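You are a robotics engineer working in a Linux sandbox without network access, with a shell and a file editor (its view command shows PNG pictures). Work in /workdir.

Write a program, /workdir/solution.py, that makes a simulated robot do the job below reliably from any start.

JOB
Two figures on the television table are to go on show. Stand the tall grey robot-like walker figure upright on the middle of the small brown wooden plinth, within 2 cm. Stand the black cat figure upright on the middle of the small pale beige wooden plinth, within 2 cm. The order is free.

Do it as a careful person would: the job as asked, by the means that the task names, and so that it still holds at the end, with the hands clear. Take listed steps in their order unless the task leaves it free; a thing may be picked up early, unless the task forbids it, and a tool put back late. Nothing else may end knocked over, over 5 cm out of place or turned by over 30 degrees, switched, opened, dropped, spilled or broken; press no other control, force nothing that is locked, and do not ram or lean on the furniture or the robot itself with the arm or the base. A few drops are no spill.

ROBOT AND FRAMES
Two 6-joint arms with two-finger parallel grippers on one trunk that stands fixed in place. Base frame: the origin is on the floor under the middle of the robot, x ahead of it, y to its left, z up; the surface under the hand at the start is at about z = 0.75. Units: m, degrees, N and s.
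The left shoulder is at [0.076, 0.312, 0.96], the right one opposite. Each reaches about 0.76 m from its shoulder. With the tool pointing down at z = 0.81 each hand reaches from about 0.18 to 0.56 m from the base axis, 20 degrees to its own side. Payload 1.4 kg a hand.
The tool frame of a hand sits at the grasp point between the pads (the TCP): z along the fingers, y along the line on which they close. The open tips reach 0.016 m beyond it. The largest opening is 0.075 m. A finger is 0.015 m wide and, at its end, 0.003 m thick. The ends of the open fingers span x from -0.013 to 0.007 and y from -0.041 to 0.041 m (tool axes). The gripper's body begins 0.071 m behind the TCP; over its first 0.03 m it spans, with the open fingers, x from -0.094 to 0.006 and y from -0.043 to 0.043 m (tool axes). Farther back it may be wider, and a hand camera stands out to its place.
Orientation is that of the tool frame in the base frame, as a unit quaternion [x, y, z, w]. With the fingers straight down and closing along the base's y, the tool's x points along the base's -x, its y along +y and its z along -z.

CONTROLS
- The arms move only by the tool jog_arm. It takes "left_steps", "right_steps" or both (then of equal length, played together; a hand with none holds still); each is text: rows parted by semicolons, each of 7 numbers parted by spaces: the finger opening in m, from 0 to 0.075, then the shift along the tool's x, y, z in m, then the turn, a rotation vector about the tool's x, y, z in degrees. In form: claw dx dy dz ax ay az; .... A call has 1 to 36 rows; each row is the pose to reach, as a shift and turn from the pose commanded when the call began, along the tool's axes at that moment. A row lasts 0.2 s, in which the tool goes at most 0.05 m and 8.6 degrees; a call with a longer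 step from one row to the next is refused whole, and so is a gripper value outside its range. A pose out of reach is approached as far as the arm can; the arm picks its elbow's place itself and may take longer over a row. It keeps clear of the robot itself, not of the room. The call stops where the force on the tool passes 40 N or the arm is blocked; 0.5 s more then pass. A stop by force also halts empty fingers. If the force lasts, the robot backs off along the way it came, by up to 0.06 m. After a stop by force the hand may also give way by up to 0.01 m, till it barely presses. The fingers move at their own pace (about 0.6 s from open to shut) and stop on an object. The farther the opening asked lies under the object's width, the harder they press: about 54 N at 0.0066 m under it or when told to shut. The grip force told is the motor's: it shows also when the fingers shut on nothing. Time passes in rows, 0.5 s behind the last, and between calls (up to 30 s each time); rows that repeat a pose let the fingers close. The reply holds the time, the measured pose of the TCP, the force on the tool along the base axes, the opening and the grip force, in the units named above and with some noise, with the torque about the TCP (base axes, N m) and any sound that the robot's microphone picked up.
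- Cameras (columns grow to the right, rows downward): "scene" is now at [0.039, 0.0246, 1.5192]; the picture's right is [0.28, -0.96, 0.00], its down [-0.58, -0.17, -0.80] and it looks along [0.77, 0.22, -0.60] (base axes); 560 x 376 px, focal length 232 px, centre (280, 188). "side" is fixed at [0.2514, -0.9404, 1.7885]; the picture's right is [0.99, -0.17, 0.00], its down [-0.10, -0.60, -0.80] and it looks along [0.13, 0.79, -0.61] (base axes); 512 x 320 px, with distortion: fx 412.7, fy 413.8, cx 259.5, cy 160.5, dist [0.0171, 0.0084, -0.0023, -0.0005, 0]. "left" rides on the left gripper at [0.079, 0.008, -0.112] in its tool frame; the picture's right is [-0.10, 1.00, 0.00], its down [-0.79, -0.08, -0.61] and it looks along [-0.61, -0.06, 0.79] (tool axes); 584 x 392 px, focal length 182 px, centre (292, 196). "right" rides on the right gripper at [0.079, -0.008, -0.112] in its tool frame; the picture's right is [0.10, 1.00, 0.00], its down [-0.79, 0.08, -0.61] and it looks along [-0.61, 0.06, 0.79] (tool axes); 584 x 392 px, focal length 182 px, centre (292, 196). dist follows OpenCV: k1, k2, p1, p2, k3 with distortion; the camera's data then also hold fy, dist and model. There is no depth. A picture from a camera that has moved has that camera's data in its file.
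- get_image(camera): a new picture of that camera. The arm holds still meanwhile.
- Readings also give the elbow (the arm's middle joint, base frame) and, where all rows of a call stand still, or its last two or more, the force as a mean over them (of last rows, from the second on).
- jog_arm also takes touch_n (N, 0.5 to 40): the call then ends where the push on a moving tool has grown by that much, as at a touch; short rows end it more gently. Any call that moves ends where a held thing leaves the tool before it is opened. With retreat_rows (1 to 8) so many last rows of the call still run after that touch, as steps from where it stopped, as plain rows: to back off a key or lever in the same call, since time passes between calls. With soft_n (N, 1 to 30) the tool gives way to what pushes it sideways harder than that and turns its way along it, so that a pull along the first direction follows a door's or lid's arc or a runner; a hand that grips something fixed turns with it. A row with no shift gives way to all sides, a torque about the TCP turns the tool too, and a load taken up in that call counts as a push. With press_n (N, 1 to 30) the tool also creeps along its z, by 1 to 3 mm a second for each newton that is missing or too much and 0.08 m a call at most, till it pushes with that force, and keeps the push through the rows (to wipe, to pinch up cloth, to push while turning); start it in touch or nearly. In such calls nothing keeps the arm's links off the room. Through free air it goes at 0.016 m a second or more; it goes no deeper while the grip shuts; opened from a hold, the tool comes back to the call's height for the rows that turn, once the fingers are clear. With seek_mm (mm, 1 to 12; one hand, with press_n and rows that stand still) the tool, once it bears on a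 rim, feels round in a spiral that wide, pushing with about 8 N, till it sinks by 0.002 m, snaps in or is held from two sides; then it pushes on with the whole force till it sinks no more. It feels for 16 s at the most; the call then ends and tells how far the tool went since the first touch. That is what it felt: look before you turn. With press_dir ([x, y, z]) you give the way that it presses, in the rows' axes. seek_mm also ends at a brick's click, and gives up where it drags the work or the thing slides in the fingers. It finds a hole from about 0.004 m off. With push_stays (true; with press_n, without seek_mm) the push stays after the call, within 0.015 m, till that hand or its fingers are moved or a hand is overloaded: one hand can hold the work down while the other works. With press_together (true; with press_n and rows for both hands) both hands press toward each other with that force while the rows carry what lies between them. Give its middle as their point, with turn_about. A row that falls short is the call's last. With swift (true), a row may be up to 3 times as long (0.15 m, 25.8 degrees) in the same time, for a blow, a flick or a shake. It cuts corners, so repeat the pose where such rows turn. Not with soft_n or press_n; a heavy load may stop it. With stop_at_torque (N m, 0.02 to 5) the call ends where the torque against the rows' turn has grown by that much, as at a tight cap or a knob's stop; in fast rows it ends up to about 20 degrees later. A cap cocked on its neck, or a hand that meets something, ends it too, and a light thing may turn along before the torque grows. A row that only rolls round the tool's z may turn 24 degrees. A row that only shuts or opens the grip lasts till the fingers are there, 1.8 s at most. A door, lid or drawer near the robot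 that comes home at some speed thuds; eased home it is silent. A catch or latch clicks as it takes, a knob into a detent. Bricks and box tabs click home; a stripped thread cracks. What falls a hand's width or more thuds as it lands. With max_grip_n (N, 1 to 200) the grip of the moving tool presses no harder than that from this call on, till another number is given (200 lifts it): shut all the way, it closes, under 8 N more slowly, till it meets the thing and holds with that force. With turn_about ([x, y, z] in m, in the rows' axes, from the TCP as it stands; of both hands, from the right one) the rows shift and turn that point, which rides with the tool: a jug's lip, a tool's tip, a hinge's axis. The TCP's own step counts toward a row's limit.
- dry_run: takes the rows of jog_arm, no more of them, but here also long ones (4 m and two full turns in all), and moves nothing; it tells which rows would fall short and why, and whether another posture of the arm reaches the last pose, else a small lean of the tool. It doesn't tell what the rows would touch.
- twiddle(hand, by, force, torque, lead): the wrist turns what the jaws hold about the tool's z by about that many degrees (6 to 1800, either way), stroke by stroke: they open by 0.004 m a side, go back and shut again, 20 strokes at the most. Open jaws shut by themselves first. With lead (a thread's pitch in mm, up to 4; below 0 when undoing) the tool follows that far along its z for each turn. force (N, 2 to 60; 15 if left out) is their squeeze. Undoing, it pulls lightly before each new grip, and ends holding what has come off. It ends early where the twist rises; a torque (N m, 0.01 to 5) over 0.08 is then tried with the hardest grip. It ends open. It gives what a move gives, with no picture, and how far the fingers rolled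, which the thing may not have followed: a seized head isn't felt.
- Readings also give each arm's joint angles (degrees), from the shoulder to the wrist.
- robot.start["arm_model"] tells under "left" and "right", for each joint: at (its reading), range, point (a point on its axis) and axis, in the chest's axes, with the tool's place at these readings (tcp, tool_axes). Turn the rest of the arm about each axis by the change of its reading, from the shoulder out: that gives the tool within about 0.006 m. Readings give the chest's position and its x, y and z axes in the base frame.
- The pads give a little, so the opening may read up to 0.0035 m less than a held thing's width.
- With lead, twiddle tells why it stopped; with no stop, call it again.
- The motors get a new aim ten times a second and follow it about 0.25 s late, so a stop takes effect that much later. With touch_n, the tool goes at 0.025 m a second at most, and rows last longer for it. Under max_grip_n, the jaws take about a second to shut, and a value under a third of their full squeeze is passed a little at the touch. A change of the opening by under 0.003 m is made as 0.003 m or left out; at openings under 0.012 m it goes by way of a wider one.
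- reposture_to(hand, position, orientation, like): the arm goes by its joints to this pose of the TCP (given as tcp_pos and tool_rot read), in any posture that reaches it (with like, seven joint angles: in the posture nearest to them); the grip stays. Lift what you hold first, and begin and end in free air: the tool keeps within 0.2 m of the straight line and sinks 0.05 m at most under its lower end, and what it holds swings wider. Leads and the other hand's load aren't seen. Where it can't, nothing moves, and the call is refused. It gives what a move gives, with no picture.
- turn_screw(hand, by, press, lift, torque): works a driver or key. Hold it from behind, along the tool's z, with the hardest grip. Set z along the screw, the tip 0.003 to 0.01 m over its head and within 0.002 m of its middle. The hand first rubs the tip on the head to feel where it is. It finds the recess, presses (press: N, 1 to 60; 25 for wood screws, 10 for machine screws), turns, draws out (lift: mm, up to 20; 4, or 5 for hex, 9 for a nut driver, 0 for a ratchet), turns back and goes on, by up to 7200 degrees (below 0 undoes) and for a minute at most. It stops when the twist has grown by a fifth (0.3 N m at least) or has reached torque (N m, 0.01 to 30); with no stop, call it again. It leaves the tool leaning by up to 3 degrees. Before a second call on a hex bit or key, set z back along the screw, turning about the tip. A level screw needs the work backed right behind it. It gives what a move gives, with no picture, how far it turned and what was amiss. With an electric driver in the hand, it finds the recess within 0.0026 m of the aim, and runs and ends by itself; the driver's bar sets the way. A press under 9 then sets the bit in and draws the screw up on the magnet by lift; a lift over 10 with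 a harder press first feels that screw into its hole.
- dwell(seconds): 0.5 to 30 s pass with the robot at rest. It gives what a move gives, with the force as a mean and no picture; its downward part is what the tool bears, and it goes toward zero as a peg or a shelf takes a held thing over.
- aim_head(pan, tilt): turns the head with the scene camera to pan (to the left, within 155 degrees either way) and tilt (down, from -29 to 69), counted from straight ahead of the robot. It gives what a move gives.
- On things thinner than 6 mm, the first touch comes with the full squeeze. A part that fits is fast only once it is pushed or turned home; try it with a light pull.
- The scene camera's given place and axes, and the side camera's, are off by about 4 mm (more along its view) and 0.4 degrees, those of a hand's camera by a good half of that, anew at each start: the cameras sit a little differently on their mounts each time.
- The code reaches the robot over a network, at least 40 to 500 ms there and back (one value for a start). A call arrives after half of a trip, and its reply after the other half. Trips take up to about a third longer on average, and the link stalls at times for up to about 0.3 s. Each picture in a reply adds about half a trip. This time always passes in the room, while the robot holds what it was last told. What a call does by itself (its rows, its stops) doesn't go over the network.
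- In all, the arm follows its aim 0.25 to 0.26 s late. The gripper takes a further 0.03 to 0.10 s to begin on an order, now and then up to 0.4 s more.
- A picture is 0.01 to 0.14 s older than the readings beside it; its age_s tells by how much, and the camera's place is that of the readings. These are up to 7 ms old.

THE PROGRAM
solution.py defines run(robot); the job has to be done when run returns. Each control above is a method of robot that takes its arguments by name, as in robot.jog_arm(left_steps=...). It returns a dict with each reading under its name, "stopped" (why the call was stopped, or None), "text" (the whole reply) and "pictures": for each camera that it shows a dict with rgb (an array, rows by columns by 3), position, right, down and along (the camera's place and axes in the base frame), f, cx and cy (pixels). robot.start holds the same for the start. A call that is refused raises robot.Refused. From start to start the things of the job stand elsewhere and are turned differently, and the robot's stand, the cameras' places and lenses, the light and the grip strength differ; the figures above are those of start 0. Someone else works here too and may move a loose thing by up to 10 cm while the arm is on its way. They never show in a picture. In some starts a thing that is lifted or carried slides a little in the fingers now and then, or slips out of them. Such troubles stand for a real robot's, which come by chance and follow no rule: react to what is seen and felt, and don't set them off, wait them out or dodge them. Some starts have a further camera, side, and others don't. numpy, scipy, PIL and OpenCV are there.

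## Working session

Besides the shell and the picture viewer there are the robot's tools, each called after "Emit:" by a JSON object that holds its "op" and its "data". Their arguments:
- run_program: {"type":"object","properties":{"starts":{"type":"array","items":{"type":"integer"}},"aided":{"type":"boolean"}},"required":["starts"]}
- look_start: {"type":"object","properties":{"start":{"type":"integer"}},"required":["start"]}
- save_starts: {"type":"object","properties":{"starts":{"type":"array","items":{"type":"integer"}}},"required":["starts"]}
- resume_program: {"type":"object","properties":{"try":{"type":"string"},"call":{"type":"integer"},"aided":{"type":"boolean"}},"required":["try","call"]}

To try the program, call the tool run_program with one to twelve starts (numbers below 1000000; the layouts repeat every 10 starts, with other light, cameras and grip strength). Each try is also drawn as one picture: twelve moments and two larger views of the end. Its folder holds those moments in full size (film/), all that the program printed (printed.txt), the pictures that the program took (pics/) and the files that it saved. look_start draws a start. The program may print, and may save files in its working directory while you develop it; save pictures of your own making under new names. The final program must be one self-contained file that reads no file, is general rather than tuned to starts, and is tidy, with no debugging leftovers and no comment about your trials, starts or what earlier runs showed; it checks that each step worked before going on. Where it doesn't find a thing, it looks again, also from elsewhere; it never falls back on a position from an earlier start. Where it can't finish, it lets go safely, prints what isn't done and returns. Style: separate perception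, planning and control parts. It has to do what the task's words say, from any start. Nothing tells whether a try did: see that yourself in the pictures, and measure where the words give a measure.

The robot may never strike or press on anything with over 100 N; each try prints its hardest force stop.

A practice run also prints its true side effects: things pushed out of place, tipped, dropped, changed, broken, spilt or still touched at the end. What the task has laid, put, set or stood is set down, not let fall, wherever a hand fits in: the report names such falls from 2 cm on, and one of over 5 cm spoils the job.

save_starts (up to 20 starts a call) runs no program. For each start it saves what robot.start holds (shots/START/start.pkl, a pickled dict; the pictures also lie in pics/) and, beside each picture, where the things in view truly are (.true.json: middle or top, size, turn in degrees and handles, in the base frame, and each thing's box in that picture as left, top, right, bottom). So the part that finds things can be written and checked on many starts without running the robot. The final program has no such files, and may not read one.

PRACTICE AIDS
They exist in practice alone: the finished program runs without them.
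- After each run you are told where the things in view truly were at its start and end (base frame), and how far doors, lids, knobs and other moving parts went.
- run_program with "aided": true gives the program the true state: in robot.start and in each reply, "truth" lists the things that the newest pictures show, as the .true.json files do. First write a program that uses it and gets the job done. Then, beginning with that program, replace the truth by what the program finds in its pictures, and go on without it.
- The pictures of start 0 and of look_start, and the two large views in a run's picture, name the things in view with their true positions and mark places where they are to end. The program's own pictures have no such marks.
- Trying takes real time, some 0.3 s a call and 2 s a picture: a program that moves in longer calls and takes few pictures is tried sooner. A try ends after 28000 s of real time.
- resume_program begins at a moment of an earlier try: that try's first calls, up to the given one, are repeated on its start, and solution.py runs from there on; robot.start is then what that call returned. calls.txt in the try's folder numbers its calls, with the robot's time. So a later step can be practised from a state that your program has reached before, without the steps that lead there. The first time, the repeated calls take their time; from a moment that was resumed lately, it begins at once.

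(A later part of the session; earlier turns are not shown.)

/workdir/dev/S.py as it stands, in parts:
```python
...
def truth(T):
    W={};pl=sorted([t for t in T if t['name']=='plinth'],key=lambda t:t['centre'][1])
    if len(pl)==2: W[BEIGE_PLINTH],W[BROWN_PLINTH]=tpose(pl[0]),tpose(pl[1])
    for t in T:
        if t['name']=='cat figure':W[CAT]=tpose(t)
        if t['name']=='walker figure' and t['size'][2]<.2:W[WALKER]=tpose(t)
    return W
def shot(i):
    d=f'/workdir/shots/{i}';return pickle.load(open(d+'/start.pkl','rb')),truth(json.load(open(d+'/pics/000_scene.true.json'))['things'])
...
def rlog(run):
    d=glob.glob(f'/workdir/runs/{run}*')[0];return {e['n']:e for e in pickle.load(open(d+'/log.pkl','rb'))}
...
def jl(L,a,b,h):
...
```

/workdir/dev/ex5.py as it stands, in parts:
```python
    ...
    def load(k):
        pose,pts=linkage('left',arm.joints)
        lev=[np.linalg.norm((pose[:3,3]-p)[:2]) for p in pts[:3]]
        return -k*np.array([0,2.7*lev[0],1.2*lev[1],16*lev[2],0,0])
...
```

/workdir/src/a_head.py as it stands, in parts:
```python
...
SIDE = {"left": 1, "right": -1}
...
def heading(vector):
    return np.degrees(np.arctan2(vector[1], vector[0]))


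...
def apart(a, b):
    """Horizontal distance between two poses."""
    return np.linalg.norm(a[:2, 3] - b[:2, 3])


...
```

```bash
cd /workdir; ls runs; ls runs/015_start12 runs/015_start12/film; sed -n 1,90p runs/015_start12/trace.txt | cut -c1-200
```

```text
002_start6
003_start4
004_start3
004_start6
008_start4
009_start4
010_start4
011_start0
011_start1
012_start0
012_start1
012_start2
012_start6
013_start1
014_start1
015_start1
015_start10
015_start12
015_start13
015_start14
015_start15
015_start16
015_start17
015_start18
015_start19
runs/015_start12:
calls.txt
film
film.png
log.pkl
pics
printed.txt
solution.py
trace.txt

runs/015_start12/film:
00_0s.png
01_13s.png
02_22s.png
03_30s.png
04_46s.png
05_65s.png
06_68s.png
07_80s.png
08_90s.png
09_98s.png
10_105s.png
11_117s.png
#2 t4   park (2 calls) left
#5 t7   go (3 calls) right at [349 -409 1021] off [0 -1 1] 0.3deg J3 84 lag [-1 -7 -1 1 -4 -2] F [-2 2 -3]
#7 t11   park (2 calls) right
#9 t12    search cat 1.45/1.00 [580 8] y144 1.00/1.00 [580 7] y-148 0.90/1.00 [581 7] y71 err [2 5 -0] tilt 0
#9 t12    search walker 2.06/0.78 [690 50] y168 2.04/0.75 [687 50] y-14 2.02/0.75 [689 50] y-15 err [0 5 0] tilt 0
#9 t12    search beige plinth 2.90/1.00 [468 14] y67 0.50/1.00 [532 336] y48 0.46/1.00 [423 204] y0 err [2 4 0] tilt 0
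#9 t12    search brown plinth 2.19/1.00 [423 204] y-1 1.12/1.00 [423 -298] y4 0.48/1.00 [532 336] y48 err [3 4 0] tilt 0
#9 t12    search loudspeaker 2.20/1.00 [768 -116] y2 2.19/1.00 [768 -116] y2 1.85/1.00 [777 -118] y86 
#9 t12    search tent card 2.83/1.00 [526 334] y55 2.57/1.00 [524 333] y62 1.50/1.00 [310 -400] y2 
#9 t12 PLAN cat right cost 0.0 pitch 25 az 31
#9 t12 Transfer.take
#11 t22    fit scene cat score 1.44 shown 0.49 at [580 7 955] d [-0 -1 0] lean 0.0 err [2 4 -0] tilt 0
#11 t22    search cat 1.41/0.50 [580 7] y135 1.37/0.32 [580 6] y-104 1.33/0.32 [581 6] y-107 err [2 4 -0] tilt 0
#11 t22    fit scene walker score 2.07 shown 0.78 at [690 50 955] d [-1 0 0] lean 0.0 err [-0 5 0] tilt 0
#11 t22    fit scene beige plinth score 2.91 shown 1.00 at [469 14 955] d [0 -0 0] lean 0.0 err [3 4 0] tilt 0
#11 t22    fit scene brown plinth score 2.14 shown 1.00 at [423 204 955] d [-0 -0 0] lean 0.0 err [3 4 0] tilt 0
#13 t25   go (2 calls) right at [479 -40 1066] off [-0 1 1] 0.4deg J3 103 lag [-3 8 0 -3 -2 -2] F [-0 0 2]
#14 t25    fit scene cat score 1.00 shown 0.33 at [579 7 955] d [-1 -1 0] lean 0.0 err [0 4 -0] tilt 0
#14 t25    search cat 0.12/0.23 [499 -70] y-158 err [-80 -73 -0] tilt 0
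#14 t25    fit scene walker score 2.09 shown 0.78 at [691 50 955] d [1 -0 0] lean 0.0 err [1 5 0] tilt 0
#14 t25    fit scene beige plinth score 2.73 shown 1.00 at [468 14 955] d [-0 0 0] lean 0.0 err [2 4 0] tilt 0
#14 t25    fit scene brown plinth score 2.21 shown 1.00 at [423 204 955] d [0 -0 0] lean 0.0 err [3 4 0] tilt 0
#15 t25    fit right cat score 1.46 shown 1.00 at [578 1 957] d [-3 -7 2] lean 2.7 err [-1 -2 2] tilt 0
#19 t30   go (4 calls) right at [529 -23 1067] off [0 -0 -0] 0.4deg J3 86 lag [3 -6 5 2 -0 4] F [6 2 2]
#20 t30    fit scene cat score 1.47 shown 0.20 at [584 7 955] d [4 -1 0] lean 0.0 err [6 4 -0] tilt 0
#20 t30    search cat 1.35/0.18 [585 8] y155 err [7 5 -0] tilt 0
#20 t30    fit scene walker score 1.99 shown 0.75 at [690 50 955] d [-0 0 0] lean 0.0 err [0 5 0] tilt 0
#20 t30    fit scene beige plinth score 2.92 shown 1.00 at [469 14 955] d [0 -0 0] lean 0.0 err [3 4 0] tilt 0
#20 t30    fit scene brown plinth score 2.18 shown 1.00 at [423 204 955] d [0 0 0] lean 0.0 err [3 4 0] tilt 0
#21 t30    fit right cat score 1.43 shown 1.00 at [579 7 958] d [1 7 1] lean 2.1 err [0 4 3] tilt 0
#23 t34   go (2 calls) right at [574 13 1069] off [1 1 1] 0.3deg J3 71 lag [1 8 -8 3 -1 -2] F [-5 -3 -3]
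#24 t34    fit right cat score 1.33 shown 0.81 at [578 9 958] d [-1 2 0] lean 2.6 err [-1 6 3] tilt 0
#25 t36   set_fingers (1 calls) gap 0.0446 at [575 13 1070]
#26 t36    fit right cat score 1.25 shown 0.61 at [576 7 957] d [-1 -1 -1] lean 3.3 err [-2 5 2] tilt 0
#26 t36 Transfer.lift
#29 t40   go (2 calls) right at [561 5 1107] off [-1 -1 -0] 0.4deg J3 65 lag [1 -13 -14 -19 1 3] F [0 0 -3]
#30 t40    fit right cat score 1.54 shown 0.61 at [561 -0 994] d [0 1 -0] lean 3.2 err [-2 5 3] tilt 1
#31 t40    fit scene cat score 1.73 shown 0.46 at [565 -0 992] d [-0 -0 0] lean 0.8 err [1 5 1] tilt 1
#31 t40    fit scene walker score 1.78 shown 0.42 at [692 49 955] d [2 -1 0] lean 0.0 err [2 4 0] tilt 0
#31 t40    search walker 1.86/0.37 [695 49] y6 1.79/0.41 [692 49] y172 1.49/0.40 [694 50] y-159 err [5 4 0] tilt 0
#31 t40    fit scene beige plinth score 2.93 shown 1.00 at [469 14 955] d [0 -0 0] lean 0.0 err [3 4 0] tilt 0
#31 t40    fit scene brown plinth score 2.19 shown 1.00 at [423 204 955] d [0 0 0] lean 0.0 err [3 4 0] tilt 0
#31 t40   look (2 calls) head in hand [-2 -0 -11] gap 44.6 foot [565 -0 992] lean 0.4 err [1 5 1] tilt 1
#31 t40 Transfer.carry
#32 t44   ! stopped stopped in row 5 (right hand): the held thing left the tool; the commanded pose is now the measured one
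Setback: the fingers don't hold the cat.
#33 t45   set_fingers (1 calls) gap 0.0750 at [519 11 1133]
#35 t48   go (2 calls) right at [451 -31 1164] off [-1 2 1] 0.4deg J3 90 lag [1 -2 0 9 5 2] F [4 2 3]
#37 t50   go (2 calls) right at [426 -50 1234] off [-1 -1 1] 0.1deg J3 72 lag [3 6 -10 7 6 5] F [-5 -3 -9]
#39 t56   park (2 calls) right
#41 t57    search cat 0.82/1.00 [777 -180] y-120 0.60/1.00 [754 -124] y-65 0.59/1.00 [787 -175] y9 err [169 -147 53] tilt 101
#41 t57    search walker 2.03/1.00 [692 52] y171 1.93/1.00 [692 52] y-10 1.89/1.00 [690 51] y-3 err [2 6 0] tilt 0
#41 t57    search beige plinth 2.94/1.00 [468 14] y67 0.51/1.00 [532 336] y48 0.46/1.00 [423 204] y0 err [2 4 0] tilt 0
#41 t57    search brown plinth 2.14/1.00 [423 204] y-0 1.82/1.00 [557 -34] y40 1.05/1.00 [423 -298] y5 err [3 4 0] tilt 0
#41 t57    search loudspeaker 2.20/1.00 [768 -116] y2 2.19/1.00 [768 -116] y2 1.81/1.00 [776 -118] y86 
#41 t57    search tent card 2.81/1.00 [526 334] y55 2.70/1.00 [526 333] y-132 1.47/1.00 [310 -400] y1 
#41 t57 PLAN walker left cost 0.3 pitch 6 az -21
#41 t57 Transfer.take
#43 t65    fit scene walker score 2.08 shown 0.74 at [692 52 955] d [1 1 0] lean 0.0 err [2 6 0] tilt 0
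#43 t65    fit scene beige plinth score 2.95 shown 1.00 at [468 14 955] d [0 0 0] lean 0.0 err [2 4 0] tilt 0
#43 t65    fit scene brown plinth score 2.11 shown 1.00 at [423 205 955] d [0 0 0] lean 0.0 err [3 5 0] tilt 0
#45 t68   go (2 calls) left at [594 91 1124] off [-0 1 1] 0.4deg J3 94 lag [-4 6 7 -12 -4 -8] F [0 -2 4]
#46 t68    fit scene walker score 1.82 shown 0.61 at [693 53 955] d [1 0 0] lean 0.0 err [3 7 0] tilt 0
#46 t68    search walker 1.84/0.61 [693 52] y172 1.79/0.57 [693 53] y-13 1.75/0.58 [693 53] y-10 err [3 6 0] tilt 0
#46 t68    fit scene beige plinth score 2.98 shown 1.00 at [469 14 955] d [0 -0 0] lean 0.0 err [3 4 0] tilt 0
#46 t68    fit scene brown plinth score 2.15 shown 1.00 at [423 205 955] d [-0 -0 0] lean 0.0 err [3 5 0] tilt 0
#47 t68    fit left walker score 1.85 shown 0.66 at [701 35 973] d [9 -17 18] lean 5.1 err [11 -11 18] tilt 0
#48 t70   go (1 calls) left at [641 60 1141] off [-0 1 1] 0.5deg J3 80 lag [1 8 -3 -5 6 -2] F [-9 5 -4]
#49 t70    fit scene walker score 1.87 shown 0.38 at [694 52 955] d [1 -0 0] lean 0.0 err [4 6 0] tilt 0
#49 t70    search walker 1.91/0.40 [694 52] y171 1.88/0.36 [693 52] y-4 1.77/0.32 [694 52] y13 err [4 6 0] tilt 0
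#49 t70    fit scene beige plinth score 2.97 shown 1.00 at [469 14 955] d [-0 0 0] lean 0.0 err [3 4 0] tilt 0
#49 t70    fit scene brown plinth score 2.20 shown 1.00 at [423 204 955] d [-0 -0 0] lean 0.0 err [3 4 0] tilt 0
#50 t70    fit left walker score 1.92 shown 0.33 at [690 33 970] d [-11 -2 -3] lean 4.1 err [-0 -13 15] tilt 0
#51 t73   go (1 calls) left at [686 38 1136] off [0 0 -1] 0.2deg J3 59 lag [2 8 -9 10 6 -1] F [-9 4 -4]
#52 t73    fit left walker score 1.92 shown 0.16 at [691 33 968] d [1 -0 -1] lean 3.2 err [1 -13 13] tilt 0
#53 t75   set_fingers (1 calls) gap 0.0337 at [686 38 1137]
#54 t75    fit left walker score 1.98 shown 0.14 at [691 32 967] d [-0 -1 -1] lean 3.3 err [1 -13 12] tilt 0
#54 t75 Transfer.lift
#57 t79   go (2 calls) left at [672 43 1156] off [0 0 -7] 0.9deg J3 58 lag [0 -26 -19 -35 1 -2] F [-0 -0 -5]
#58 t79    fit left walker score 1.97 shown 0.14 at [675 37 986] d [-0 -1 0] lean 2.2 err [-0 -13 15] tilt 1
#59 t79    fit scene walker score 2.26 shown 0.40 at [674 57 974] d [-2 -2 0] lean 1.9 err [-1 7 3] tilt 1
#59 t79    fit scene beige plinth score 2.95 shown 1.00 at [468 14 955] d [-0 -0 0] lean 0.0 err [2 4 0] tilt 0
#59 t79    fit scene brown plinth score 2.20 shown 1.00 at [423 205 955] d [0 0 0] lean 0.0 err [3 5 0] tilt 0
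#59 t79   look (2 calls) head in hand [-0 -1 -1] gap 33.7 foot [674 57 974] lean 0.9 err [-1 7 3] tilt 1
#59 t79 Transfer.carry
#62 t84   go (3 calls) left at [628 70 1160] off [0 1 -4] 0.8deg J3 78 lag [-5 -4 -8 -42 -7 -2] F [3 -2 -1]
#63 t84    fit left walker score 1.99 shown 0.13 at [629 66 990] d [-3 1 1] lean 2.1 err [-1 -8 14] tilt 1
#64 t84    fit scene walker score 2.17 shown 0.50 at [631 79 978] d [1 -4 0] lean 0.3 err [1 5 2] tilt 1
#64 t84    fit scene beige plinth score 2.98 shown 1.00 at [468 14 955] d [-0 0 0] lean 0.0 err [2 4 0] tilt 0
#64 t84    fit scene brown plinth score 2.22 shown 1.00 at [423 204 955] d [0 -0 0] lean 0.0 err [3 4 0] tilt 0
```

```bash
cd /workdir; grep -n -E "stopped|Setback|PLAN|Transfer\.|sound" runs/015_start13/trace.txt | cut -c1-220; echo; grep -n -E "stopped|Setback|PLAN|Transfer\.|sound" runs/015_start1/trace.txt | cut -c1-220
```

```text
10:#9 t11 PLAN cat right cost 0.2 pitch 25 az 34
11:#9 t11 Transfer.take
34:#23 t30 Transfer.lift
35:#25 t33   ! stopped stopped in row 5 (right hand): the held thing left the tool; the commanded pose is now the measured one
36:Setback: the fingers don't hold the cat.
47:#34 t46 PLAN cat right cost 0.2 pitch 25 az 34
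48:#34 t46 Transfer.take
71:#51 t66 Transfer.lift
72:#53 t70   ! stopped stopped in row 5 (right hand): the held thing left the tool; the commanded pose is now the measured one
73:Setback: the fingers don't hold the cat.
84:#62 t82 PLAN cat right cost 0.2 pitch 25 az 34
85:#62 t82 Transfer.take
110:#80 t102 Transfer.lift
111:#82 t106   ! stopped stopped in row 5 (right hand): the held thing left the tool; the commanded pose is now the measured one
112:Setback: the fingers don't hold the cat.
123:#91 t118 PLAN walker left cost 0.2 pitch 6 az -18
124:#91 t118 Transfer.take
147:#110 t140 Transfer.lift
148:#112 t143   ! stopped stopped in row 4 (left hand): the held thing left the tool; the commanded pose is now the measured one
149:Setback: the fingers don't hold the walker.
160:#121 t156 PLAN walker left cost 0.1 pitch 6 az -18
161:#121 t156 Transfer.take
186:#137 t175 Transfer.lift
194:#142 t179 Transfer.carry
195:#143 t182   ! stopped stopped in row 5 (left hand): the held thing left the tool; the commanded pose is now the measured one
196:Setback: the fingers don't hold the walker.
207:#152 t194 PLAN walker left cost 0.0 pitch 12 az -17
208:#152 t194 Transfer.take
231:#166 t212 Transfer.lift
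239:#171 t216 Transfer.carry
254:#178 t222   ! stopped stopped in row 4 (left hand): the held thing left the tool; the commanded pose is now the measured one
255:Setback: the fingers don't hold the walker.
266:#187 t233 PLAN walker left cost 0.0 pitch 12 az -14
267:#187 t233 Transfer.take
293:#204 t252 Transfer.lift
301:#208 t255 Transfer.carry
332:#220 t262 Transfer.set_down
347:#231 t270 Transfer.let_go
357:#240 t281 PLAN cat right cost 0.2 pitch 25 az 34
358:#240 t281 Transfer.take
374:#255 t299 Transfer.lift
380:#260 t303 Transfer.carry
403:#272 t310 Transfer.set_down
408:#281 t317 Transfer.let_go
417:#290 t329 PLAN None

9:#6 t10 PLAN cat right cost 0.0 pitch 25 az 19
10:#6 t10 Transfer.take
35:#26 t38 Transfer.lift
43:#30 t42 Transfer.carry
44:#32 t46   ! stopped stopped in row 1 (right hand): the held thing left the tool; the commanded pose is now the measured one
45:Setback: the fingers don't hold the cat.
56:#41 t59 PLAN cat right cost 0.0 pitch 25 az 21
57:#41 t59 Transfer.take
82:#61 t87 Transfer.lift
90:#65 t91 Transfer.carry
106:#72 t98 Transfer.set_down
113:#81 t108 Transfer.let_go
123:#90 t122 PLAN walker left cost 2.0 pitch -6 az -30
124:#90 t122 Transfer.take
144:#112 t152 Transfer.lift
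150:#117 t157 Transfer.carry
183:#136 t177 Transfer.set_down
188:#145 t186 Transfer.let_go
197:#154 t202 PLAN None
```

```bash
cd /workdir/dev; cat > /tmp/a.py <<'E'
from S import *
L=rlog('015_start12')
jl(L,25,36,'right')
print(L[32]['reply']['text'])
print(L[32]['args'])
print([ (t['name'],t['centre'],t['tilt'],t['yaw']) for t in L[32]['reply'].get('truth',[])])
print([ (t['name'],t['centre'],t['tilt'],t['yaw']) for t in L[33]['reply'].get('truth',[])])
print(list(L[32]['reply'].keys()))
L=rlog('015_start13')
for a,b,h in ((22,27,'right'),(50,55,'right'),(79,84,'right'),(109,114,'left'),(136,145,'left'),(165,180,'left')):
    jl(L,a,b,h);print()
E
PYTHONPATH=. python3 /tmp/a.py
```

```text
Traceback (most recent call last):
  File "/tmp/a.py", line 1, in <module>
    from S import *
  File "/workdir/dev/S.py", line 3, in <module>
    exec(compile(''.join(open(f).read() for f in sorted(glob.glob('/workdir/src/*.py'))),'/workdir/solution.py','exec'))
    ~~~~^^^^^^^^^^^^^^^^^^^^^^^^^^^^^^^^^^^^^^^^^^^^^^^^^^^^^^^^^^^^^^^^^^^^^^^^^^^^^^^^^^^^^^^^^^^^^^^^^^^^^^^^^^^^^^^^
  File "/workdir/solution.py", line 11, in <module>
    import cv2
ModuleNotFoundError: No module named 'cv2'
```

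View /workdir/runs/015_start12/film.png

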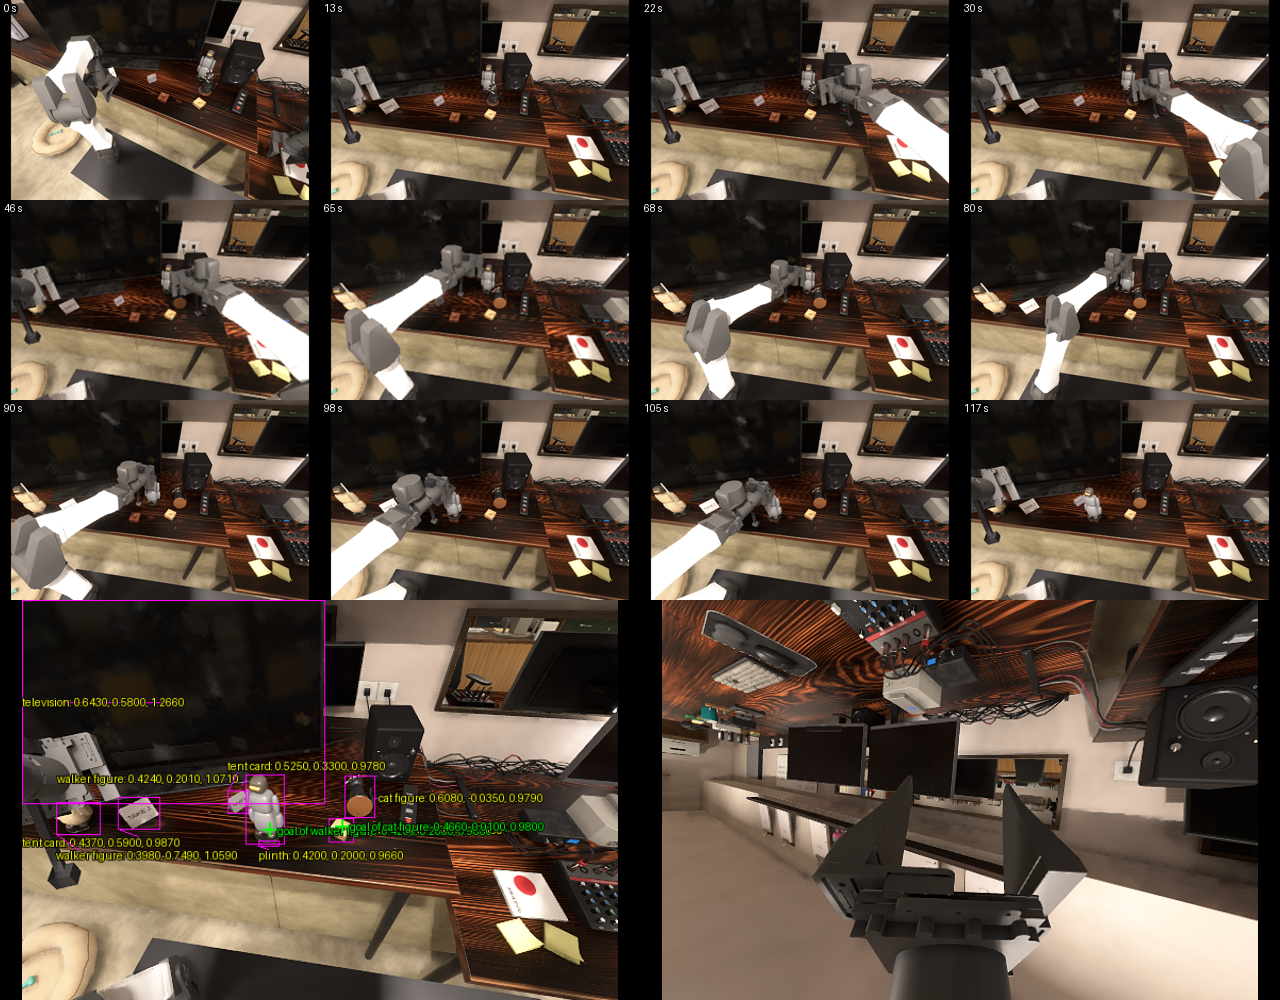

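```bash
cd /workdir/dev; cp /tmp/a.py t1.py; python3 t1.py
```

```text
25 t 35.6 3 cmd [0. 0. 0.] at [ 575.2   13.4 1069.6] [29.6 70.  14.7] F [-4.2, -3.5, 0.4] gap 0.0446 [('wal', [0.69, 0.045, 1.049], 0), ('cat', [0.577, 0.0, 1.032], 0)] 
27 t 37.3 3 cmd [ 2.2  1.2 15.3] at [ 575.    13.5 1070.5] [29.6 69.7 14.9] F [-1.6, -1.5, 0.9] gap 0.0446 [('wal', [0.69, 0.045, 1.049], 0), ('cat', [0.577, 0.001, 1.032], 0)] 
28 t 39.0 5 cmd [-13.8  -8.4  45.7] at [ 561.3    5.4 1096. ] [27.1 66.7 21.6] F [0.6, -0.2, -4.6] gap 0.0446 [('cat', [0.563, -0.007, 1.057], 1)] 
29 t 40.1 2 cmd [ 0.9  0.7 11.1] at [ 560.8    4.9 1106.9] [26.8 65.3 22.5] F [0.1, 0.2, -3.3] gap 0.0446 [('cat', [0.562, -0.007, 1.068], 1)] 
32 t 43.5 5 cmd [-48.3   7.9   2.3] at [ 518.6   11.6 1133.2] [16.7 76.9 16.7] F [0.7, 0.5, 0.0] gap 0.036 [('cat', [0.528, 0.002, 1.047], 16)] stopped in row 5 (right hand): the held 
33 t 45.0 3 cmd [0. 0. 0.] at [ 518.7   11.4 1133.2] [16.7 77.  16.5] F [1.0, 0.2, 0.8] gap 0.075 [('cat', [0.608, -0.035, 0.979], 101)] 
34 t 46.2 3 cmd [-35.6 -23.5  15.2] at [ 486.1  -11.8 1149.7] [ 8. 84. 18.] F [5.3, 4.6, 3.5] gap 0.075 [] 
35 t 47.5 3 cmd [-34.5 -20.7  13. ] at [ 450.6  -30.9 1163.9] [-0.2 89.5 20.5] F [4.5, 1.8, 3.2] gap 0.075 [] 
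36 t 48.6 2 cmd [-10.2 -12.2  39. ] at [ 441.   -40.8 1192.8] [-0.4 82.  29.2] F [-0.7, 0.6, -4.0] gap 0.075 [] 
time_s: 43.5
left_tcp_pos: [0.2699, 0.439, 1.2193]
left_tool_rot: [-0.259, 0.85, 0.132, 0.44]
left_ft_force: [0.5, -0.1, -0.4]
left_ft_torque: [-0.05, 0.01, -0.02]
left_finger_gap: 0.075
left_gripper_force: 0.0
left_joint angles: [-33.4, -23.1, 0.0, 77.5, 70.8, 90.3, 0.4]
left_elbow: [-0.0098, 0.2541, 1.203]
right_tcp_pos: [0.5186, 0.0116, 1.1332]
right_tool_rot: [-0.223, 0.789, 0.176, 0.544]
right_ft_force: [0.7, 0.5, 0.0]
right_ft_torque: [0.04, 0.05, 0.03]
right_finger_gap: 0.036
right_gripper_force: 0.3
right_joint angles: [34.1, 16.7, 0.0, 76.8, 16.7, 90.4, 2.3]
right_elbow: [0.1393, -0.2461, 1.213]
right joints allow a turn about the tool's z of: [110.0, -120.0]
chest position: [-0.0, 0.0001, 0.96]
chest axes: [[1.0, 0.0, 0.0], [0.0, 1.0, 0.0], [0.0, 0.0, 1.0]]
head pan, tilt: [8.0, 44.9]
stopped in row 5 (right hand): the held thing left the tool; the commanded pose is now the measured one
{'right_steps': '0.03600 0.00434 0.00621 -0.00566 -0.55945 -0.13892 -0.25151;0.03600 0.00691 0.01252 -0.01289 -1.11525 -0.17789 -0.50068;0.03600 0.00948 0.01882 -0.02012 -1.67169 -0.21679 -0.74813;0.03600 0.01205 0.02513 -0.02736 -2.22880 -0.25559 -0.99377;0.03600 0.01462 0.03144 -0.03461 -2.78659 -0.29427 -1.23755'}Traceback (most recent call last):
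  File "/workdir/dev/t1.py", line 6, in <module>
    print([ (t['name'],t['centre'],t['tilt'],t['yaw']) for t in L[32]['reply'].get('truth',[])])
                                   ~^^^^^^^^
KeyError: 'tilt'
```

```bash
cd /workdir/dev; sed -i "s/t\['tilt'\]/t.get('tilt')/g; s/t\['yaw'\]/t.get('yaw')/g" t1.py; python3 t1.py | tail -n +31 | cut -c1-260
```

```text
stopped in row 5 (right hand): the held thing left the tool; the commanded pose is now the measured one
{'right_steps': '0.03600 0.00434 0.00621 -0.00566 -0.55945 -0.13892 -0.25151;0.03600 0.00691 0.01252 -0.01289 -1.11525 -0.17789 -0.50068;0.03600 0.00948 0.01882 -0.02012 -1.67169 -0.21679 -0.74813;0.03600 0.01205 0.02513 -0.02736 -2.22880 -0.25559 -0.99377;0.0
[('walker figure', [0.69, 0.045, 1.049], 0, -100.0), ('plinth', [0.42, 0.2, 0.966], 0, 0.0), ('cat figure', [0.528, 0.002, 1.047], 16, -163.0), ('plinth', [0.466, 0.01, 0.966], 0, -114.0), ('remote control power key', [0.514, -0.177, 0.976], None, None), ('rem
[('walker figure', [0.69, 0.046, 1.049], 0, -100.0), ('plinth', [0.42, 0.2, 0.966], 0, 0.0), ('cat figure', [0.608, -0.035, 0.979], 101, -78.0), ('plinth', [0.466, 0.01, 0.966], 0, -114.0), ('remote control power key', [0.514, -0.177, 0.976], None, None), ('re
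['stopped', 'text', 'time_s', 'left_tcp_pos', 'left_tool_rot', 'left_ft_force', 'left_ft_torque', 'left_finger_gap', 'left_gripper_force', 'left_joint angles', 'left_elbow', 'right_tcp_pos', 'right_tool_rot', 'right_ft_force', 'right_ft_torque', 'right_finger_
22 t 29.9 3 cmd [0. 0. 0.] at [ 529.3   27.6 1071.5] [21.6 81.7 10.2] F [-4.4, -3.7, 0.3] gap 0.0477 [('cat', [0.537, 0.021, 1.032], 0)] 
24 t 31.4 3 cmd [ 2.   1.5 14.6] at [ 529.1   27.5 1072.6] [21.8 80.8 11.3] F [-1.6, -2.6, 0.2] gap 0.0477 [('cat', [0.536, 0.021, 1.032], 1)] 
25 t 33.2 5 cmd [-14.3  -9.6  40.4] at [ 517.9   21.2 1106.9] [18.7 78.1 16.1] F [1.8, 0.4, -1.1] gap 0.0359 [('cat', [0.52, 0.011, 1.032], 0)] stopped in row 5 (right hand): the held 
26 t 34.8 3 cmd [0. 0. 0.] at [ 517.4   20.7 1104.9] [18.7 78.1 16.4] F [-0.3, 0.4, -0.2] gap 0.075 [('cat', [0.52, 0.011, 1.032], 0)] 
27 t 36.0 3 cmd [-35.  -24.2  15.6] at [ 487.3   -0.2 1122.4] [10.2 85.6 16.6] F [4.9, 2.6, 3.1] gap 0.075 [('cat', [0.52, 0.011, 1.032], 0)] 

50 t 66.0 3 cmd [0. 0. 0.] at [ 515.3   17.1 1070. ] [17.5 87.7  8.1] F [0.5, 0.9, 0.2] gap 0.0466 [('cat', [0.521, 0.011, 1.032], 0)] 
52 t 67.5 3 cmd [ 2.2  1.6 14.2] at [ 515.7   16.6 1070.3] [17.5 87.7  8. ] F [2.7, 3.0, -0.5] gap 0.0466 [('cat', [0.521, 0.01, 1.032], 0)] 
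53 t 69.6 5 cmd [-11.9  -7.9  36.9] at [ 504.7   10.  1117.6] [13.7 83.6 13.6] F [-0.3, 0.0, 0.9] gap 0.0359 [('cat', [0.508, 0.002, 1.032], 0)] stopped in row 5 (right hand): the held 
54 t 71.0 3 cmd [0. 0. 0.] at [ 504.5   10.2 1117.5] [13.7 83.7 13.5] F [0.1, -1.1, 0.1] gap 0.075 [('cat', [0.508, 0.002, 1.032], 0)] 
55 t 72.2 3 cmd [-35.  -24.4  15.1] at [ 474.   -12.1 1134.1] [ 5.4 90.  15.1] F [5.4, 4.4, 3.2] gap 0.075 [('cat', [0.508, 0.002, 1.032], 0)] 

79 t 102.2 3 cmd [0. 0. 0.] at [ 500.1   11.8 1068.2] [14.5 91.2  8.5] F [2.4, -0.5, -0.2] gap 0.0466 [('cat', [0.507, 0.003, 1.032], 1)] 
81 t 103.7 3 cmd [ 2.3  1.6 13.7] at [ 500.3   11.7 1068.7] [14.5 91.1  8.6] F [-0.4, -0.7, -3.8] gap 0.0466 [('cat', [0.507, 0.003, 1.032], 1)] 
82 t 105.8 5 cmd [-12.   -8.2  38.2] at [ 489.7    3.7 1116. ] [10.9 86.5 14.9] F [0.4, -0.5, -0.3] gap 0.0359 [('cat', [0.494, -0.006, 1.032], 0)] stopped in row 5 (right hand): the held 
83 t 107.4 3 cmd [0. 0. 0.] at [ 489.9    3.4 1116. ] [10.9 86.5 14.9] F [0.6, 0.0, -0.4] gap 0.075 [('cat', [0.494, -0.006, 1.032], 0)] 
84 t 108.8 3 cmd [-35.7 -23.3  15. ] at [ 457.4  -19.3 1130.3] [ 2.4 92.7 17. ] F [-1.3, -1.1, -2.3] gap 0.075 [('cat', [0.494, -0.006, 1.032], 0)] 

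109 t 139.9 3 cmd [0. 0. 0.] at [ 691.8   89.9 1130.9] [37.4 59.9 -1.7] F [-1.4, 0.6, -0.8] gap 0.0323 [('wal', [0.69, 0.095, 1.049], 0)] 
111 t 141.4 3 cmd [-2.1  0.5 39.7] at [ 691.8   90.1 1132.9] [37.3 60.  -2. ] F [0.5, 0.5, -2.6] gap 0.0323 [('wal', [0.69, 0.095, 1.049], 0)] 
112 t 143.4 4 cmd [-12.2   3.7  26.6] at [ 675.1   95.7 1178.5] [32.9 58.9  0.9] F [0.6, 0.5, -0.1] gap 0.0265 [('wal', [0.681, 0.097, 1.049], 0)] stopped in row 4 (left hand): the held t
113 t 145.0 3 cmd [0. 0. 0.] at [ 675.1   95.7 1178.6] [32.9 58.9  0.9] F [-0.3, 0.5, 0.0] gap 0.075 [('wal', [0.681, 0.097, 1.049], 0)] 
114 t 146.2 3 cmd [-39.6  12.7  18.5] at [ 635.9  107.6 1192.4] [22.4 71.6 -1.5] F [8.4, -3.4, 3.9] gap 0.075 [('wal', [0.681, 0.097, 1.049], 0)] 

136 t 175.2 3 cmd [0. 0. 0.] at [ 681.3   93.8 1124.6] [34.2 66.2 -4.4] F [0.8, -0.5, -0.2] gap 0.0321 [('wal', [0.681, 0.098, 1.049], 0)] 
138 t 176.7 3 cmd [-1.5  0.5 39. ] at [ 680.9   94.1 1126.8] [34.1 66.  -4.3] F [1.0, -1.4, -3.8] gap 0.0321 [('wal', [0.681, 0.098, 1.049], 0)] 
139 t 178.1 4 cmd [-12.5   4.   26.5] at [ 668.2   97.1 1139.7] [31.4 65.9 -0.1] F [9.1, -2.7, -1.6] gap 0.0321 [('wal', [0.667, 0.103, 1.061], 2)] 
140 t 179.2 2 cmd [-0.5 -0.6 14.1] at [ 667.5   98.  1147.7] [31.  65.5 -0.2] F [-2.3, -0.2, -6.1] gap 0.0321 [('wal', [0.666, 0.102, 1.07], 1)] 
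143 t 182.0 5 cmd [-41.3  26.2   1.2] at [ 620.9  123.3 1197.7] [16.7 81.6 -9.4] F [0.3, -0.3, 0.4] gap 0.0267 [('wal', [0.641, 0.119, 1.049], 0)] stopped in row 5 (left hand): the held t
144 t 183.6 3 cmd [0. 0. 0.] at [ 620.8  123.2 1197.8] [16.7 81.6 -9.4] F [-0.1, 0.2, -0.4] gap 0.075 [('wal', [0.641, 0.119, 1.049], 0)] 
145 t 184.8 3 cmd [-40.9  10.9  15.1] at [ 583.4  134.1 1213.7] [ 8.2 88.5 -8. ] F [7.9, -1.6, 3.0] gap 0.075 [('wal', [0.641, 0.119, 1.049], 0)] 

165 t 211.7 3 cmd [0. 0. 0.] at [ 640.6  115.  1129.9] [25.  73.9  2.7] F [-0.8, 0.9, -0.4] gap 0.0323 [('wal', [0.642, 0.12, 1.049], 0)] 
167 t 213.4 3 cmd [ 0.1 -0.1 35.3] at [ 640.1  114.9 1132.1] [24.9 73.4  3.3] F [3.0, -0.7, 0.2] gap 0.0323 [('wal', [0.641, 0.12, 1.049], 0)] 
168 t 214.8 4 cmd [-15.7   4.6  33.7] at [ 626.8  119.  1147.9] [22.2 73.1  6.9] F [0.8, -0.4, -7.6] gap 0.0323 [('wal', [0.627, 0.124, 1.064], 1)] 
169 t 215.8 2 cmd [-0.4  1.9  8.2] at [ 626.1  121.2 1153.2] [22.1 71.9  8.1] F [0.6, 0.5, -7.2] gap 0.0323 [('wal', [0.626, 0.126, 1.07], 1)] 
172 t 217.9 4 cmd [-34.4  21.6   3.1] at [ 589.5  141.7 1157.2] [12.  85.2  3.9] F [6.4, -3.0, -1.0] gap 0.0315 [('wal', [0.587, 0.146, 1.07], 3)] 
175 t 219.7 3 cmd [-27.1  20.3   0.7] at [ 561.   162.2 1156.9] [ 4.8 93.4  3.3] F [0.4, -0.1, -3.9] gap 0.0315 [('wal', [0.558, 0.166, 1.07], 3)] 
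178 t 222.1 4 cmd [-33.1  21.2   4.5] at [ 528.8  181.  1190.3] [-4.2 99.2  1.6] F [-1.0, -0.1, 0.0] gap 0.0262 [('wal', [0.544, 0.178, 1.049], 0)] stopped in row 4 (left hand): the held t
179 t 223.7 3 cmd [0. 0. 0.] at [ 528.9  181.5 1190.4] [-4.2 99.1  1.6] F [-0.6, -0.2, -0.5] gap 0.075 [('wal', [0.544, 0.178, 1.049], 0)] 
180 t 224.9 3 cmd [-41.7   8.4  14.4] at [ 489.9  190.  1209.2] [-12.1 102.    6.2] F [3.8, -0.5, 2.4] gap 0.075 [('wal', [0.544, 0.178, 1.049], 0)] 
```

```bash
cd /workdir/dev; cat ../runs/015_start13/printed.txt; cat ../runs/015_start12/printed.txt; cat > t1.py <<'E'
from S import *
for r in sorted(glob.glob('/workdir/runs/01[2-5]*')):
    L=rlog(os.path.basename(r)+'/..'*0) if 0 else {e['n']:e for e in pickle.load(open(r+'/log.pkl','rb'))}
    first={};out=[]
    for n,e in L.items():
        for t in e['reply'].get('truth',[]) or []:
            if 'centre' not in t: continue
            c=np.array(t['centre']);k=t['name']
            if k in('plinth','tent card','walker figure'):
                if k=='walker figure': k+=str(t['size'][2]<.2)
                else:
                    near=[kk for kk in first if kk.startswith(k) and np.linalg.norm(first[kk]-c)<.105]
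                    k=near[0] if near else k+str(len(first))
            if k in first and np.linalg.norm(first[k]-c)>.008:
                d=min(np.linalg.norm(np.array(e['state'][h+'_tcp_pos'])-c) for h in SIDE)
                if d>.13 or 'figure' not in k: out.append((n,k,np.round(c-first[k],3).tolist(),round(d,2)))
            first[k]=c
    print(os.path.basename(r),out[:6])
E
python3 t1.py | cut -c1-400
```

```text
 now the measured one
Setback: the fingers don't hold the cat.
#53 t70   ! stopped stopped in row 5 (right hand): the held thing left the tool; the commanded pose is now the measured one
Setback: the fingers don't hold the cat.
#82 t106   ! stopped stopped in row 5 (right hand): the held thing left the tool; the commanded pose is now the measured one
Setback: the fingers don't hold the cat.
#112 t143   ! stopped stopped in row 4 (left hand): the held thing left the tool; the commanded pose is now the measured one
Setback: the fingers don't hold the walker.
#143 t182   ! stopped stopped in row 5 (left hand): the held thing left the tool; the commanded pose is now the measured one
Setback: the fingers don't hold the walker.
#178 t222   ! stopped stopped in row 4 (left hand): the held thing left the tool; the commanded pose is now the measured one
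Setback: the fingers don't hold the walker. | calls 290 cpu 53 wall 1267
#32 t44   ! stopped stopped in row 5 (right hand): the held thing left the tool; the commanded pose is now the measured one
Setback: the fingers don't hold the cat.
Not done: the cat isn't seen on the middle of the beige plinth. | calls 97 cpu 17 wall 414
012_start0 [(1, 'sticky note pad', [-0.003, -0.11, 0.0], np.float64(0.27)), (2, 'sticky note pad', [0.003, 0.11, 0.0], np.float64(0.19)), (2, 'sticky note pad', [-0.003, -0.11, 0.0], np.float64(0.27)), (3, 'sticky note pad', [0.003, 0.11, 0.0], np.float64(0.22)), (3, 'sticky note pad', [-0.003, -0.11, 0.0], np.float64(0.29)), (4, 'sticky note pad', [0.003, 0.11, 0.0], np.float64(0.25))]
012_start1 [(1, 'sticky note pad', [-0.003, -0.11, 0.0], np.float64(0.39)), (2, 'sticky note pad', [0.003, 0.11, 0.0], np.float64(0.33)), (2, 'sticky note pad', [-0.003, -0.11, 0.0], np.float64(0.39)), (71, 'mains cord', [0.147, -0.19, 0.003], np.float64(0.43)), (72, 'mains cord', [-0.147, 0.19, -0.003], np.float64(0.3)), (72, 'mains cord', [0.147, -0.19, 0.003], np.float64(0.43))]
012_start2 [(1, 'sticky note pad', [-0.003, -0.11, 0.0], np.float64(0.26)), (2, 'sticky note pad', [0.003, 0.11, 0.0], np.float64(0.17)), (2, 'sticky note pad', [-0.003, -0.11, 0.0], np.float64(0.26)), (3, 'sticky note pad', [0.003, 0.11, 0.0], np.float64(0.21)), (3, 'sticky note pad', [-0.003, -0.11, 0.0], np.float64(0.28)), (4, 'sticky note pad', [0.003, 0.11, 0.0], np.float64(0.25))]
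012_start6 [(1, 'sticky note pad', [-0.003, -0.11, 0.0], np.float64(0.26)), (2, 'sticky note pad', [0.003, 0.11, 0.0], np.float64(0.17)), (2, 'sticky note pad', [-0.003, -0.11, 0.0], np.float64(0.26)), (3, 'sticky note pad', [0.003, 0.11, 0.0], np.float64(0.21)), (3, 'sticky note pad', [-0.003, -0.11, 0.0], np.float64(0.28)), (4, 'sticky note pad', [0.003, 0.11, 0.0], np.float64(0.25))]Traceback (most recent call last):
  File "/workdir/dev/t1.py", line 3, in <module>
    L=rlog(os.path.basename(r)+'/..'*0) if 0 else {e['n']:e for e in pickle.load(open(r+'/log.pkl','rb'))}
                                                                                 ~~~~^^^^^^^^^^^^^^^^^^^
FileNotFoundError: [Errno 2] No such file or directory: '/workdir/runs/013_start1/log.pkl'
```

```bash
cd /workdir; grep -n -B8 -A3 "Setback" runs/015_start15/trace.txt | cut -c1-200; tail -22 runs/015_start15/trace.txt | cut -c1-200; grep -n "search cat\|fit scene cat" runs/015_start15/trace.txt | cut -c1-170
```

```text
60-#32 t41    fit left cat score 1.26 shown 0.74 at [467 18 984] d [-1 2 -1] lean 3.5 err [5 10 -11] tilt 0
61-#33 t41    fit scene cat score 1.46 shown 0.29 at [460 8 996] d [1 -1 0] lean 1.4 err [-1 0 1] tilt 0
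62-#33 t41    fit scene walker score 1.88 shown 0.31 at [688 48 955] d [1 1 0] lean 0.0 err [-2 3 0] tilt 0
63-#33 t41    search walker 2.09/0.27 [690 47] y-18 2.05/0.29 [690 47] y-17 2.01/0.28 [689 47] y-22 err [-0 2 0] tilt 0
64-#33 t41    fit scene beige plinth score 2.62 shown 0.49 at [458 10 955] d [-0 -0 0] lean 0.0 err [-1 2 0] tilt 0
65-#33 t41    search beige plinth 2.59/0.50 [458 10] y64 0.22/1.00 [352 39] y3 0.20/1.00 [351 75] y1 err [-1 2 0] tilt 0
66-#33 t41    fit scene brown plinth score 0.61 shown 0.75 at [419 204 955] d [0 0 0] lean 0.0 err [-1 4 0] tilt 0
67-#33 t41    search brown plinth 0.61/0.78 [419 204] y1 0.21/1.00 [352 195] y1 err [-1 4 0] tilt 0
68:Setback: the brown plinth is no longer where it was.
69-#42 t50   lower (9 calls) [0 80] -> True at [476 21 1073]
70-#44 t53   set_fingers (1 calls) gap 0.0749 at [474 24 1067]
71-#46 t55   go (2 calls) left at [409 70 1099] off [-1 -1 2] 0.7deg J3 108 lag [-3 -2 3 9 -1 -2] F [3 -1 2]
#95 t104    fit scene cat score 1.33 shown 1.00 at [481 8 955] d [-0 -0 0] lean 0.0 err [18 2 -22] tilt 0
#95 t104    fit scene brown plinth score 1.80 shown 0.45 at [419 205 955] d [-1 0 0] lean 0.0 err [-1 5 0] tilt 0
#95 t104    search brown plinth 1.80/0.44 [419 205] y3 0.22/1.00 [353 190] y2 0.20/0.73 [351 243] y-3 err [-1 5 0] tilt 0
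#95 t104   look (2 calls) head in hand [-1 1 -6] gap 36.6 foot [421 203 999] lean 0.9 err [-2 2 1] tilt 1
#95 t104 Transfer.set_down
#100 t110   lower (5 calls) [16 40] -> True at [438 204 1124]
#102 t112    fit left walker score 1.57 shown 0.10 at [423 201 953] d [-2 1 -1] lean 3.1 err [1 -0 -25] tilt 2
#103 t112    fit scene walker score 2.15 shown 0.32 at [422 204 977] d [1 2 0] lean 0.4 err [-0 3 -1] tilt 1
#103 t112    fit scene cat score 1.31 shown 1.00 at [481 8 955] d [-0 0 0] lean 0.0 err [18 2 -22] tilt 0
#103 t112   look (2 calls) head in hand [0 2 -7] gap 36.6 foot [422 204 977] lean 0.9 err [-0 3 -1] tilt 1
#103 t112 Transfer.let_go
#104 t114   set_fingers (1 calls) gap 0.0746 at [437 203 1122]
#106 t116   go (2 calls) left at [360 224 1150] off [0 -1 -2] 0.2deg J3 133 lag [-6 -2 -5 6 -5 -0] F [1 -2 -2]
#108 t118   go (2 calls) left at [301 242 1183] off [-0 1 1] 0.3deg J3 126 lag [3 -2 -3 3 2 -3] F [0 -1 -1]
#110 t122   park (2 calls) left
#112 t123    fit scene walker score 2.13 shown 0.94 at [420 202 977] d [-1 -2 0] lean 0.0 err [-4 2 0] tilt 0
#112 t123    search cat 1.25/1.00 [480 8] y66 0.92/1.00 [776 -185] y-118 0.84/1.00 [473 13] y7 err [17 2 -22] tilt 0
#112 t123    search beige plinth 0.53/0.69 [527 336] y45 0.32/1.00 [311 -399] y-0 0.24/1.00 [362 -402] y4 err [107 136 0] tilt 0
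#112 t123    search loudspeaker 2.11/1.00 [769 -121] y3 2.05/1.00 [766 -119] y1 2.04/1.00 [766 -119] y1 
#112 t123    search tent card 2.90/0.71 [525 334] y57 1.37/1.00 [305 -403] y1 1.31/0.94 [523 342] y137 
#112 t123 PLAN None
Not done: the cat isn't seen on the middle of the beige plinth.
4:#9 t12    search cat 1.46/1.00 [557 7] y69 1.07/1.00 [557 8] y113 0.91/1.00 [774 -184] y-119 err [-1 0 -0] tilt 0
12:#11 t21    fit scene cat score 1.58 shown 0.73 at [556 8 955] d [-1 1 0] lean 0.0 err [-2 1 -0] tilt 0
19:#14 t24    fit scene cat score 1.56 shown 0.44 at [556 8 955] d [0 -0 0] lean 0.0 err [-2 1 -0] tilt 0
20:#14 t24    search cat 1.58/0.43 [556 9] y88 1.34/0.43 [555 8] y49 1.06/0.35 [603 17] y43 err [-1 2 -0] tilt 0
28:#17 t27    fit scene cat score 1.55 shown 0.24 at [557 7 955] d [1 -1 0] lean 0.0 err [-1 0 -0] tilt 0
29:#17 t27    search cat 1.48/0.23 [557 9] y88 1.37/0.23 [558 9] y46 0.52/0.48 [556 7] y-103 err [-0 2 -0] tilt 0
43:#27 t36    fit scene cat score 1.57 shown 0.43 at [540 16 997] d [-1 -0 0] lean 1.0 err [-2 1 1] tilt 0
52:#30 t38    fit scene cat score 1.50 shown 0.34 at [500 9 997] d [-0 -2 0] lean 2.4 err [-2 0 1] tilt 0
61:#33 t41    fit scene cat score 1.46 shown 0.29 at [460 8 996] d [1 -1 0] lean 1.4 err [-1 0 1] tilt 0
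74:#52 t63    search cat 1.21/1.00 [480 7] y66 0.86/1.00 [774 -184] y-118 0.85/1.00 [475 13] y10 err [17 2 -22] tilt 0
82:#54 t71    fit scene cat score 1.33 shown 0.97 at [481 7 955] d [1 0 0] lean 0.0 err [18 2 -22] tilt 0
86:#57 t73    fit scene cat score 1.32 shown 0.97 at [481 8 955] d [0 1 0] lean 0.0 err [18 2 -22] tilt 0
91:#62 t78    fit scene cat score 1.31 shown 0.98 at [480 8 955] d [-1 0 0] lean 0.0 err [17 2 -22] tilt 0
106:#77 t90    fit scene cat score 1.31 shown 1.00 at [480 8 955] d [0 0 0] lean 0.0 err [17 3 -22] tilt 0
113:#80 t93    fit scene cat score 1.29 shown 1.00 at [481 8 955] d [1 0 0] lean 0.0 err [18 3 -22] tilt 0
119:#83 t95    fit scene cat score 1.33 shown 1.00 at [481 8 955] d [-0 0 0] lean 0.0 err [17 3 -22] tilt 0
125:#86 t97    fit scene cat score 1.31 shown 1.00 at [480 8 955] d [-1 -0 0] lean 0.0 err [17 2 -22] tilt 0
131:#89 t100    fit scene cat score 1.35 shown 1.00 at [481 8 955] d [1 -0 0] lean 0.0 err [18 2 -22] tilt 0
137:#92 t102    fit scene cat score 1.33 shown 1.00 at [481 8 955] d [0 0 0] lean 0.0 err [18 2 -22] tilt 0
144:#95 t104    fit scene cat score 1.33 shown 1.00 at [481 8 955] d [-0 -0 0] lean 0.0 err [18 2 -22] tilt 0
152:#103 t112    fit scene cat score 1.31 shown 1.00 at [481 8 955] d [-0 0 0] lean 0.0 err [18 2 -22] tilt 0
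160:#112 t123    search cat 1.25/1.00 [480 8] y66 0.92/1.00 [776 -185] y-118 0.84/1.00 [473 13] y7 err [17 2 -22] tilt 0
```

```bash
cd /workdir/dev; cat > mv.py <<'E'
from S import *
for r in sorted(glob.glob('/workdir/runs/%s*'%sys.argv[1])):
    if not os.path.exists(r+'/log.pkl'): continue
    L={e['n']:e for e in pickle.load(open(r+'/log.pkl','rb'))}
    last={};out=[]
    for n,e in L.items():
        for t in e['reply'].get('truth',[]) or []:
            if 'centre' not in t or t['name'] not in('plinth','tent card','walker figure','cat figure','remote control','loudspeaker'): continue
            c=np.array(t['centre']);k=t['name']+str(t['size'])
            near=[kk for kk in last if kk.startswith(k) and np.linalg.norm(last[kk]-c)<.11]
            k=min(near,key=lambda kk:np.linalg.norm(last[kk]-c)) if near else k+str(len(last))
            if k in last and np.linalg.norm(last[k]-c)>.008:
                d=min(np.linalg.norm(np.array(e['state'][h+'_tcp_pos'])-c) for h in SIDE)
                if d>.13 or 'figure' not in k: out.append((n,k[:8],np.round(c-last[k],3).tolist(),round(float(d),2)))
            last[k]=c
    print(os.path.basename(r),out[:4])
E
python3 mv.py 01 | cut -c1-300
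```

```text
011_start0 []
011_start1 []
012_start0 []
012_start1 []
012_start2 []
012_start6 []
015_start1 []
015_start10 []
015_start12 []
015_start13 [(143, 'walker f', [-0.025, 0.017, -0.021], 0.15), (178, 'walker f', [-0.014, 0.012, -0.021], 0.14)]
015_start14 []
015_start15 []
015_start16 []
015_start17 []
015_start18 []
015_start19 []
```

```bash
cd /workdir/dev; cat > t1.py <<'E'
from S import *
np.set_printoptions(precision=3,suppress=True)
for i in (1,10,12,13,14,15,16,17,18,19):
    L=rlog('015_start%d/'%i)
    e=[e for e in L.values() if e['control']=='get_image'][0]
    T=truth(e['reply']['truth']);S0=shot(i)[1]
    print(i,' '.join('%s %s y%.0f d%.0f'%(s.name[:5],S0[s][:2,3],heading(S0[s][:3,0]),1000*apart(S0[s],T[s])) for s in S0 if s in T))
E
python3 t1.py
```

```text
Traceback (most recent call last):
  File "/workdir/dev/t1.py", line 4, in <module>
    L=rlog('015_start%d/'%i)
  File "/workdir/dev/S.py", line 34, in rlog
    d=glob.glob(f'/workdir/runs/{run}*')[0];return {e['n']:e for e in pickle.load(open(d+'/log.pkl','rb'))}
                                                                                  ~~~~^^^^^^^^^^^^^^^^^^^
FileNotFoundError: [Errno 2] No such file or directory: '/workdir/runs/015_start1/film/log.pkl'
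```

```bash
cd /workdir/dev; sed -i "s#d=glob.glob(f'/workdir/runs/{run}\*')\[0\];#d=f'/workdir/runs/{run}';#" S.py; python3 t1.py
```

```text
1 beige [ 0.395 -0.114] y17 d0 brown [0.42 0.1 ] y0 d0 walke [ 0.69  -0.055] y170 d0 cat [ 0.563 -0.118] y28 d0
10 beige [0.453 0.077] y-15 d0 brown [0.42 0.3 ] y0 d0 walke [0.69  0.145] y170 d0 cat [0.565 0.106] y-20 d0
12 beige [0.466 0.01 ] y-114 d0 brown [0.42 0.2 ] y0 d0 walke [0.69  0.045] y170 d0 cat [0.579 0.003] y143 d0
13 beige [0.419 0.063] y84 d0 brown [0.42 0.25] y0 d0 walke [0.69  0.095] y170 d0 cat [0.536 0.024] y-172 d0
14 beige [0.433 0.015] y-1 d0 brown [0.42 0.2 ] y0 d0 walke [0.69  0.045] y170 d0 cat [ 0.49  -0.086] y57 d0
15 beige [0.459 0.008] y64 d0 brown [0.42 0.2 ] y0 d0 walke [0.69  0.045] y170 d0 cat [0.557 0.007] y88 d0
16 beige [0.446 0.023] y34 d0 brown [0.42 0.2 ] y0 d0 walke [0.702 0.008] y-92 d0 cat [ 0.561 -0.079] y69 d0
17 beige [ 0.428 -0.124] y17 d0 brown [0.42 0.1 ] y0 d0 walke [ 0.69  -0.055] y170 d0 cat [ 0.529 -0.09 ] y-89 d0
18 beige [ 0.413 -0.113] y-20 d0 brown [0.42 0.1 ] y0 d0 walke [ 0.69  -0.055] y170 d0 cat [ 0.564 -0.105] y54 d0
19 beige [0.428 0.015] y-39 d0 brown [0.42 0.2 ] y0 d0 walke [0.69  0.045] y170 d0 cat [ 0.609 -0.089] y-93 d0
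```

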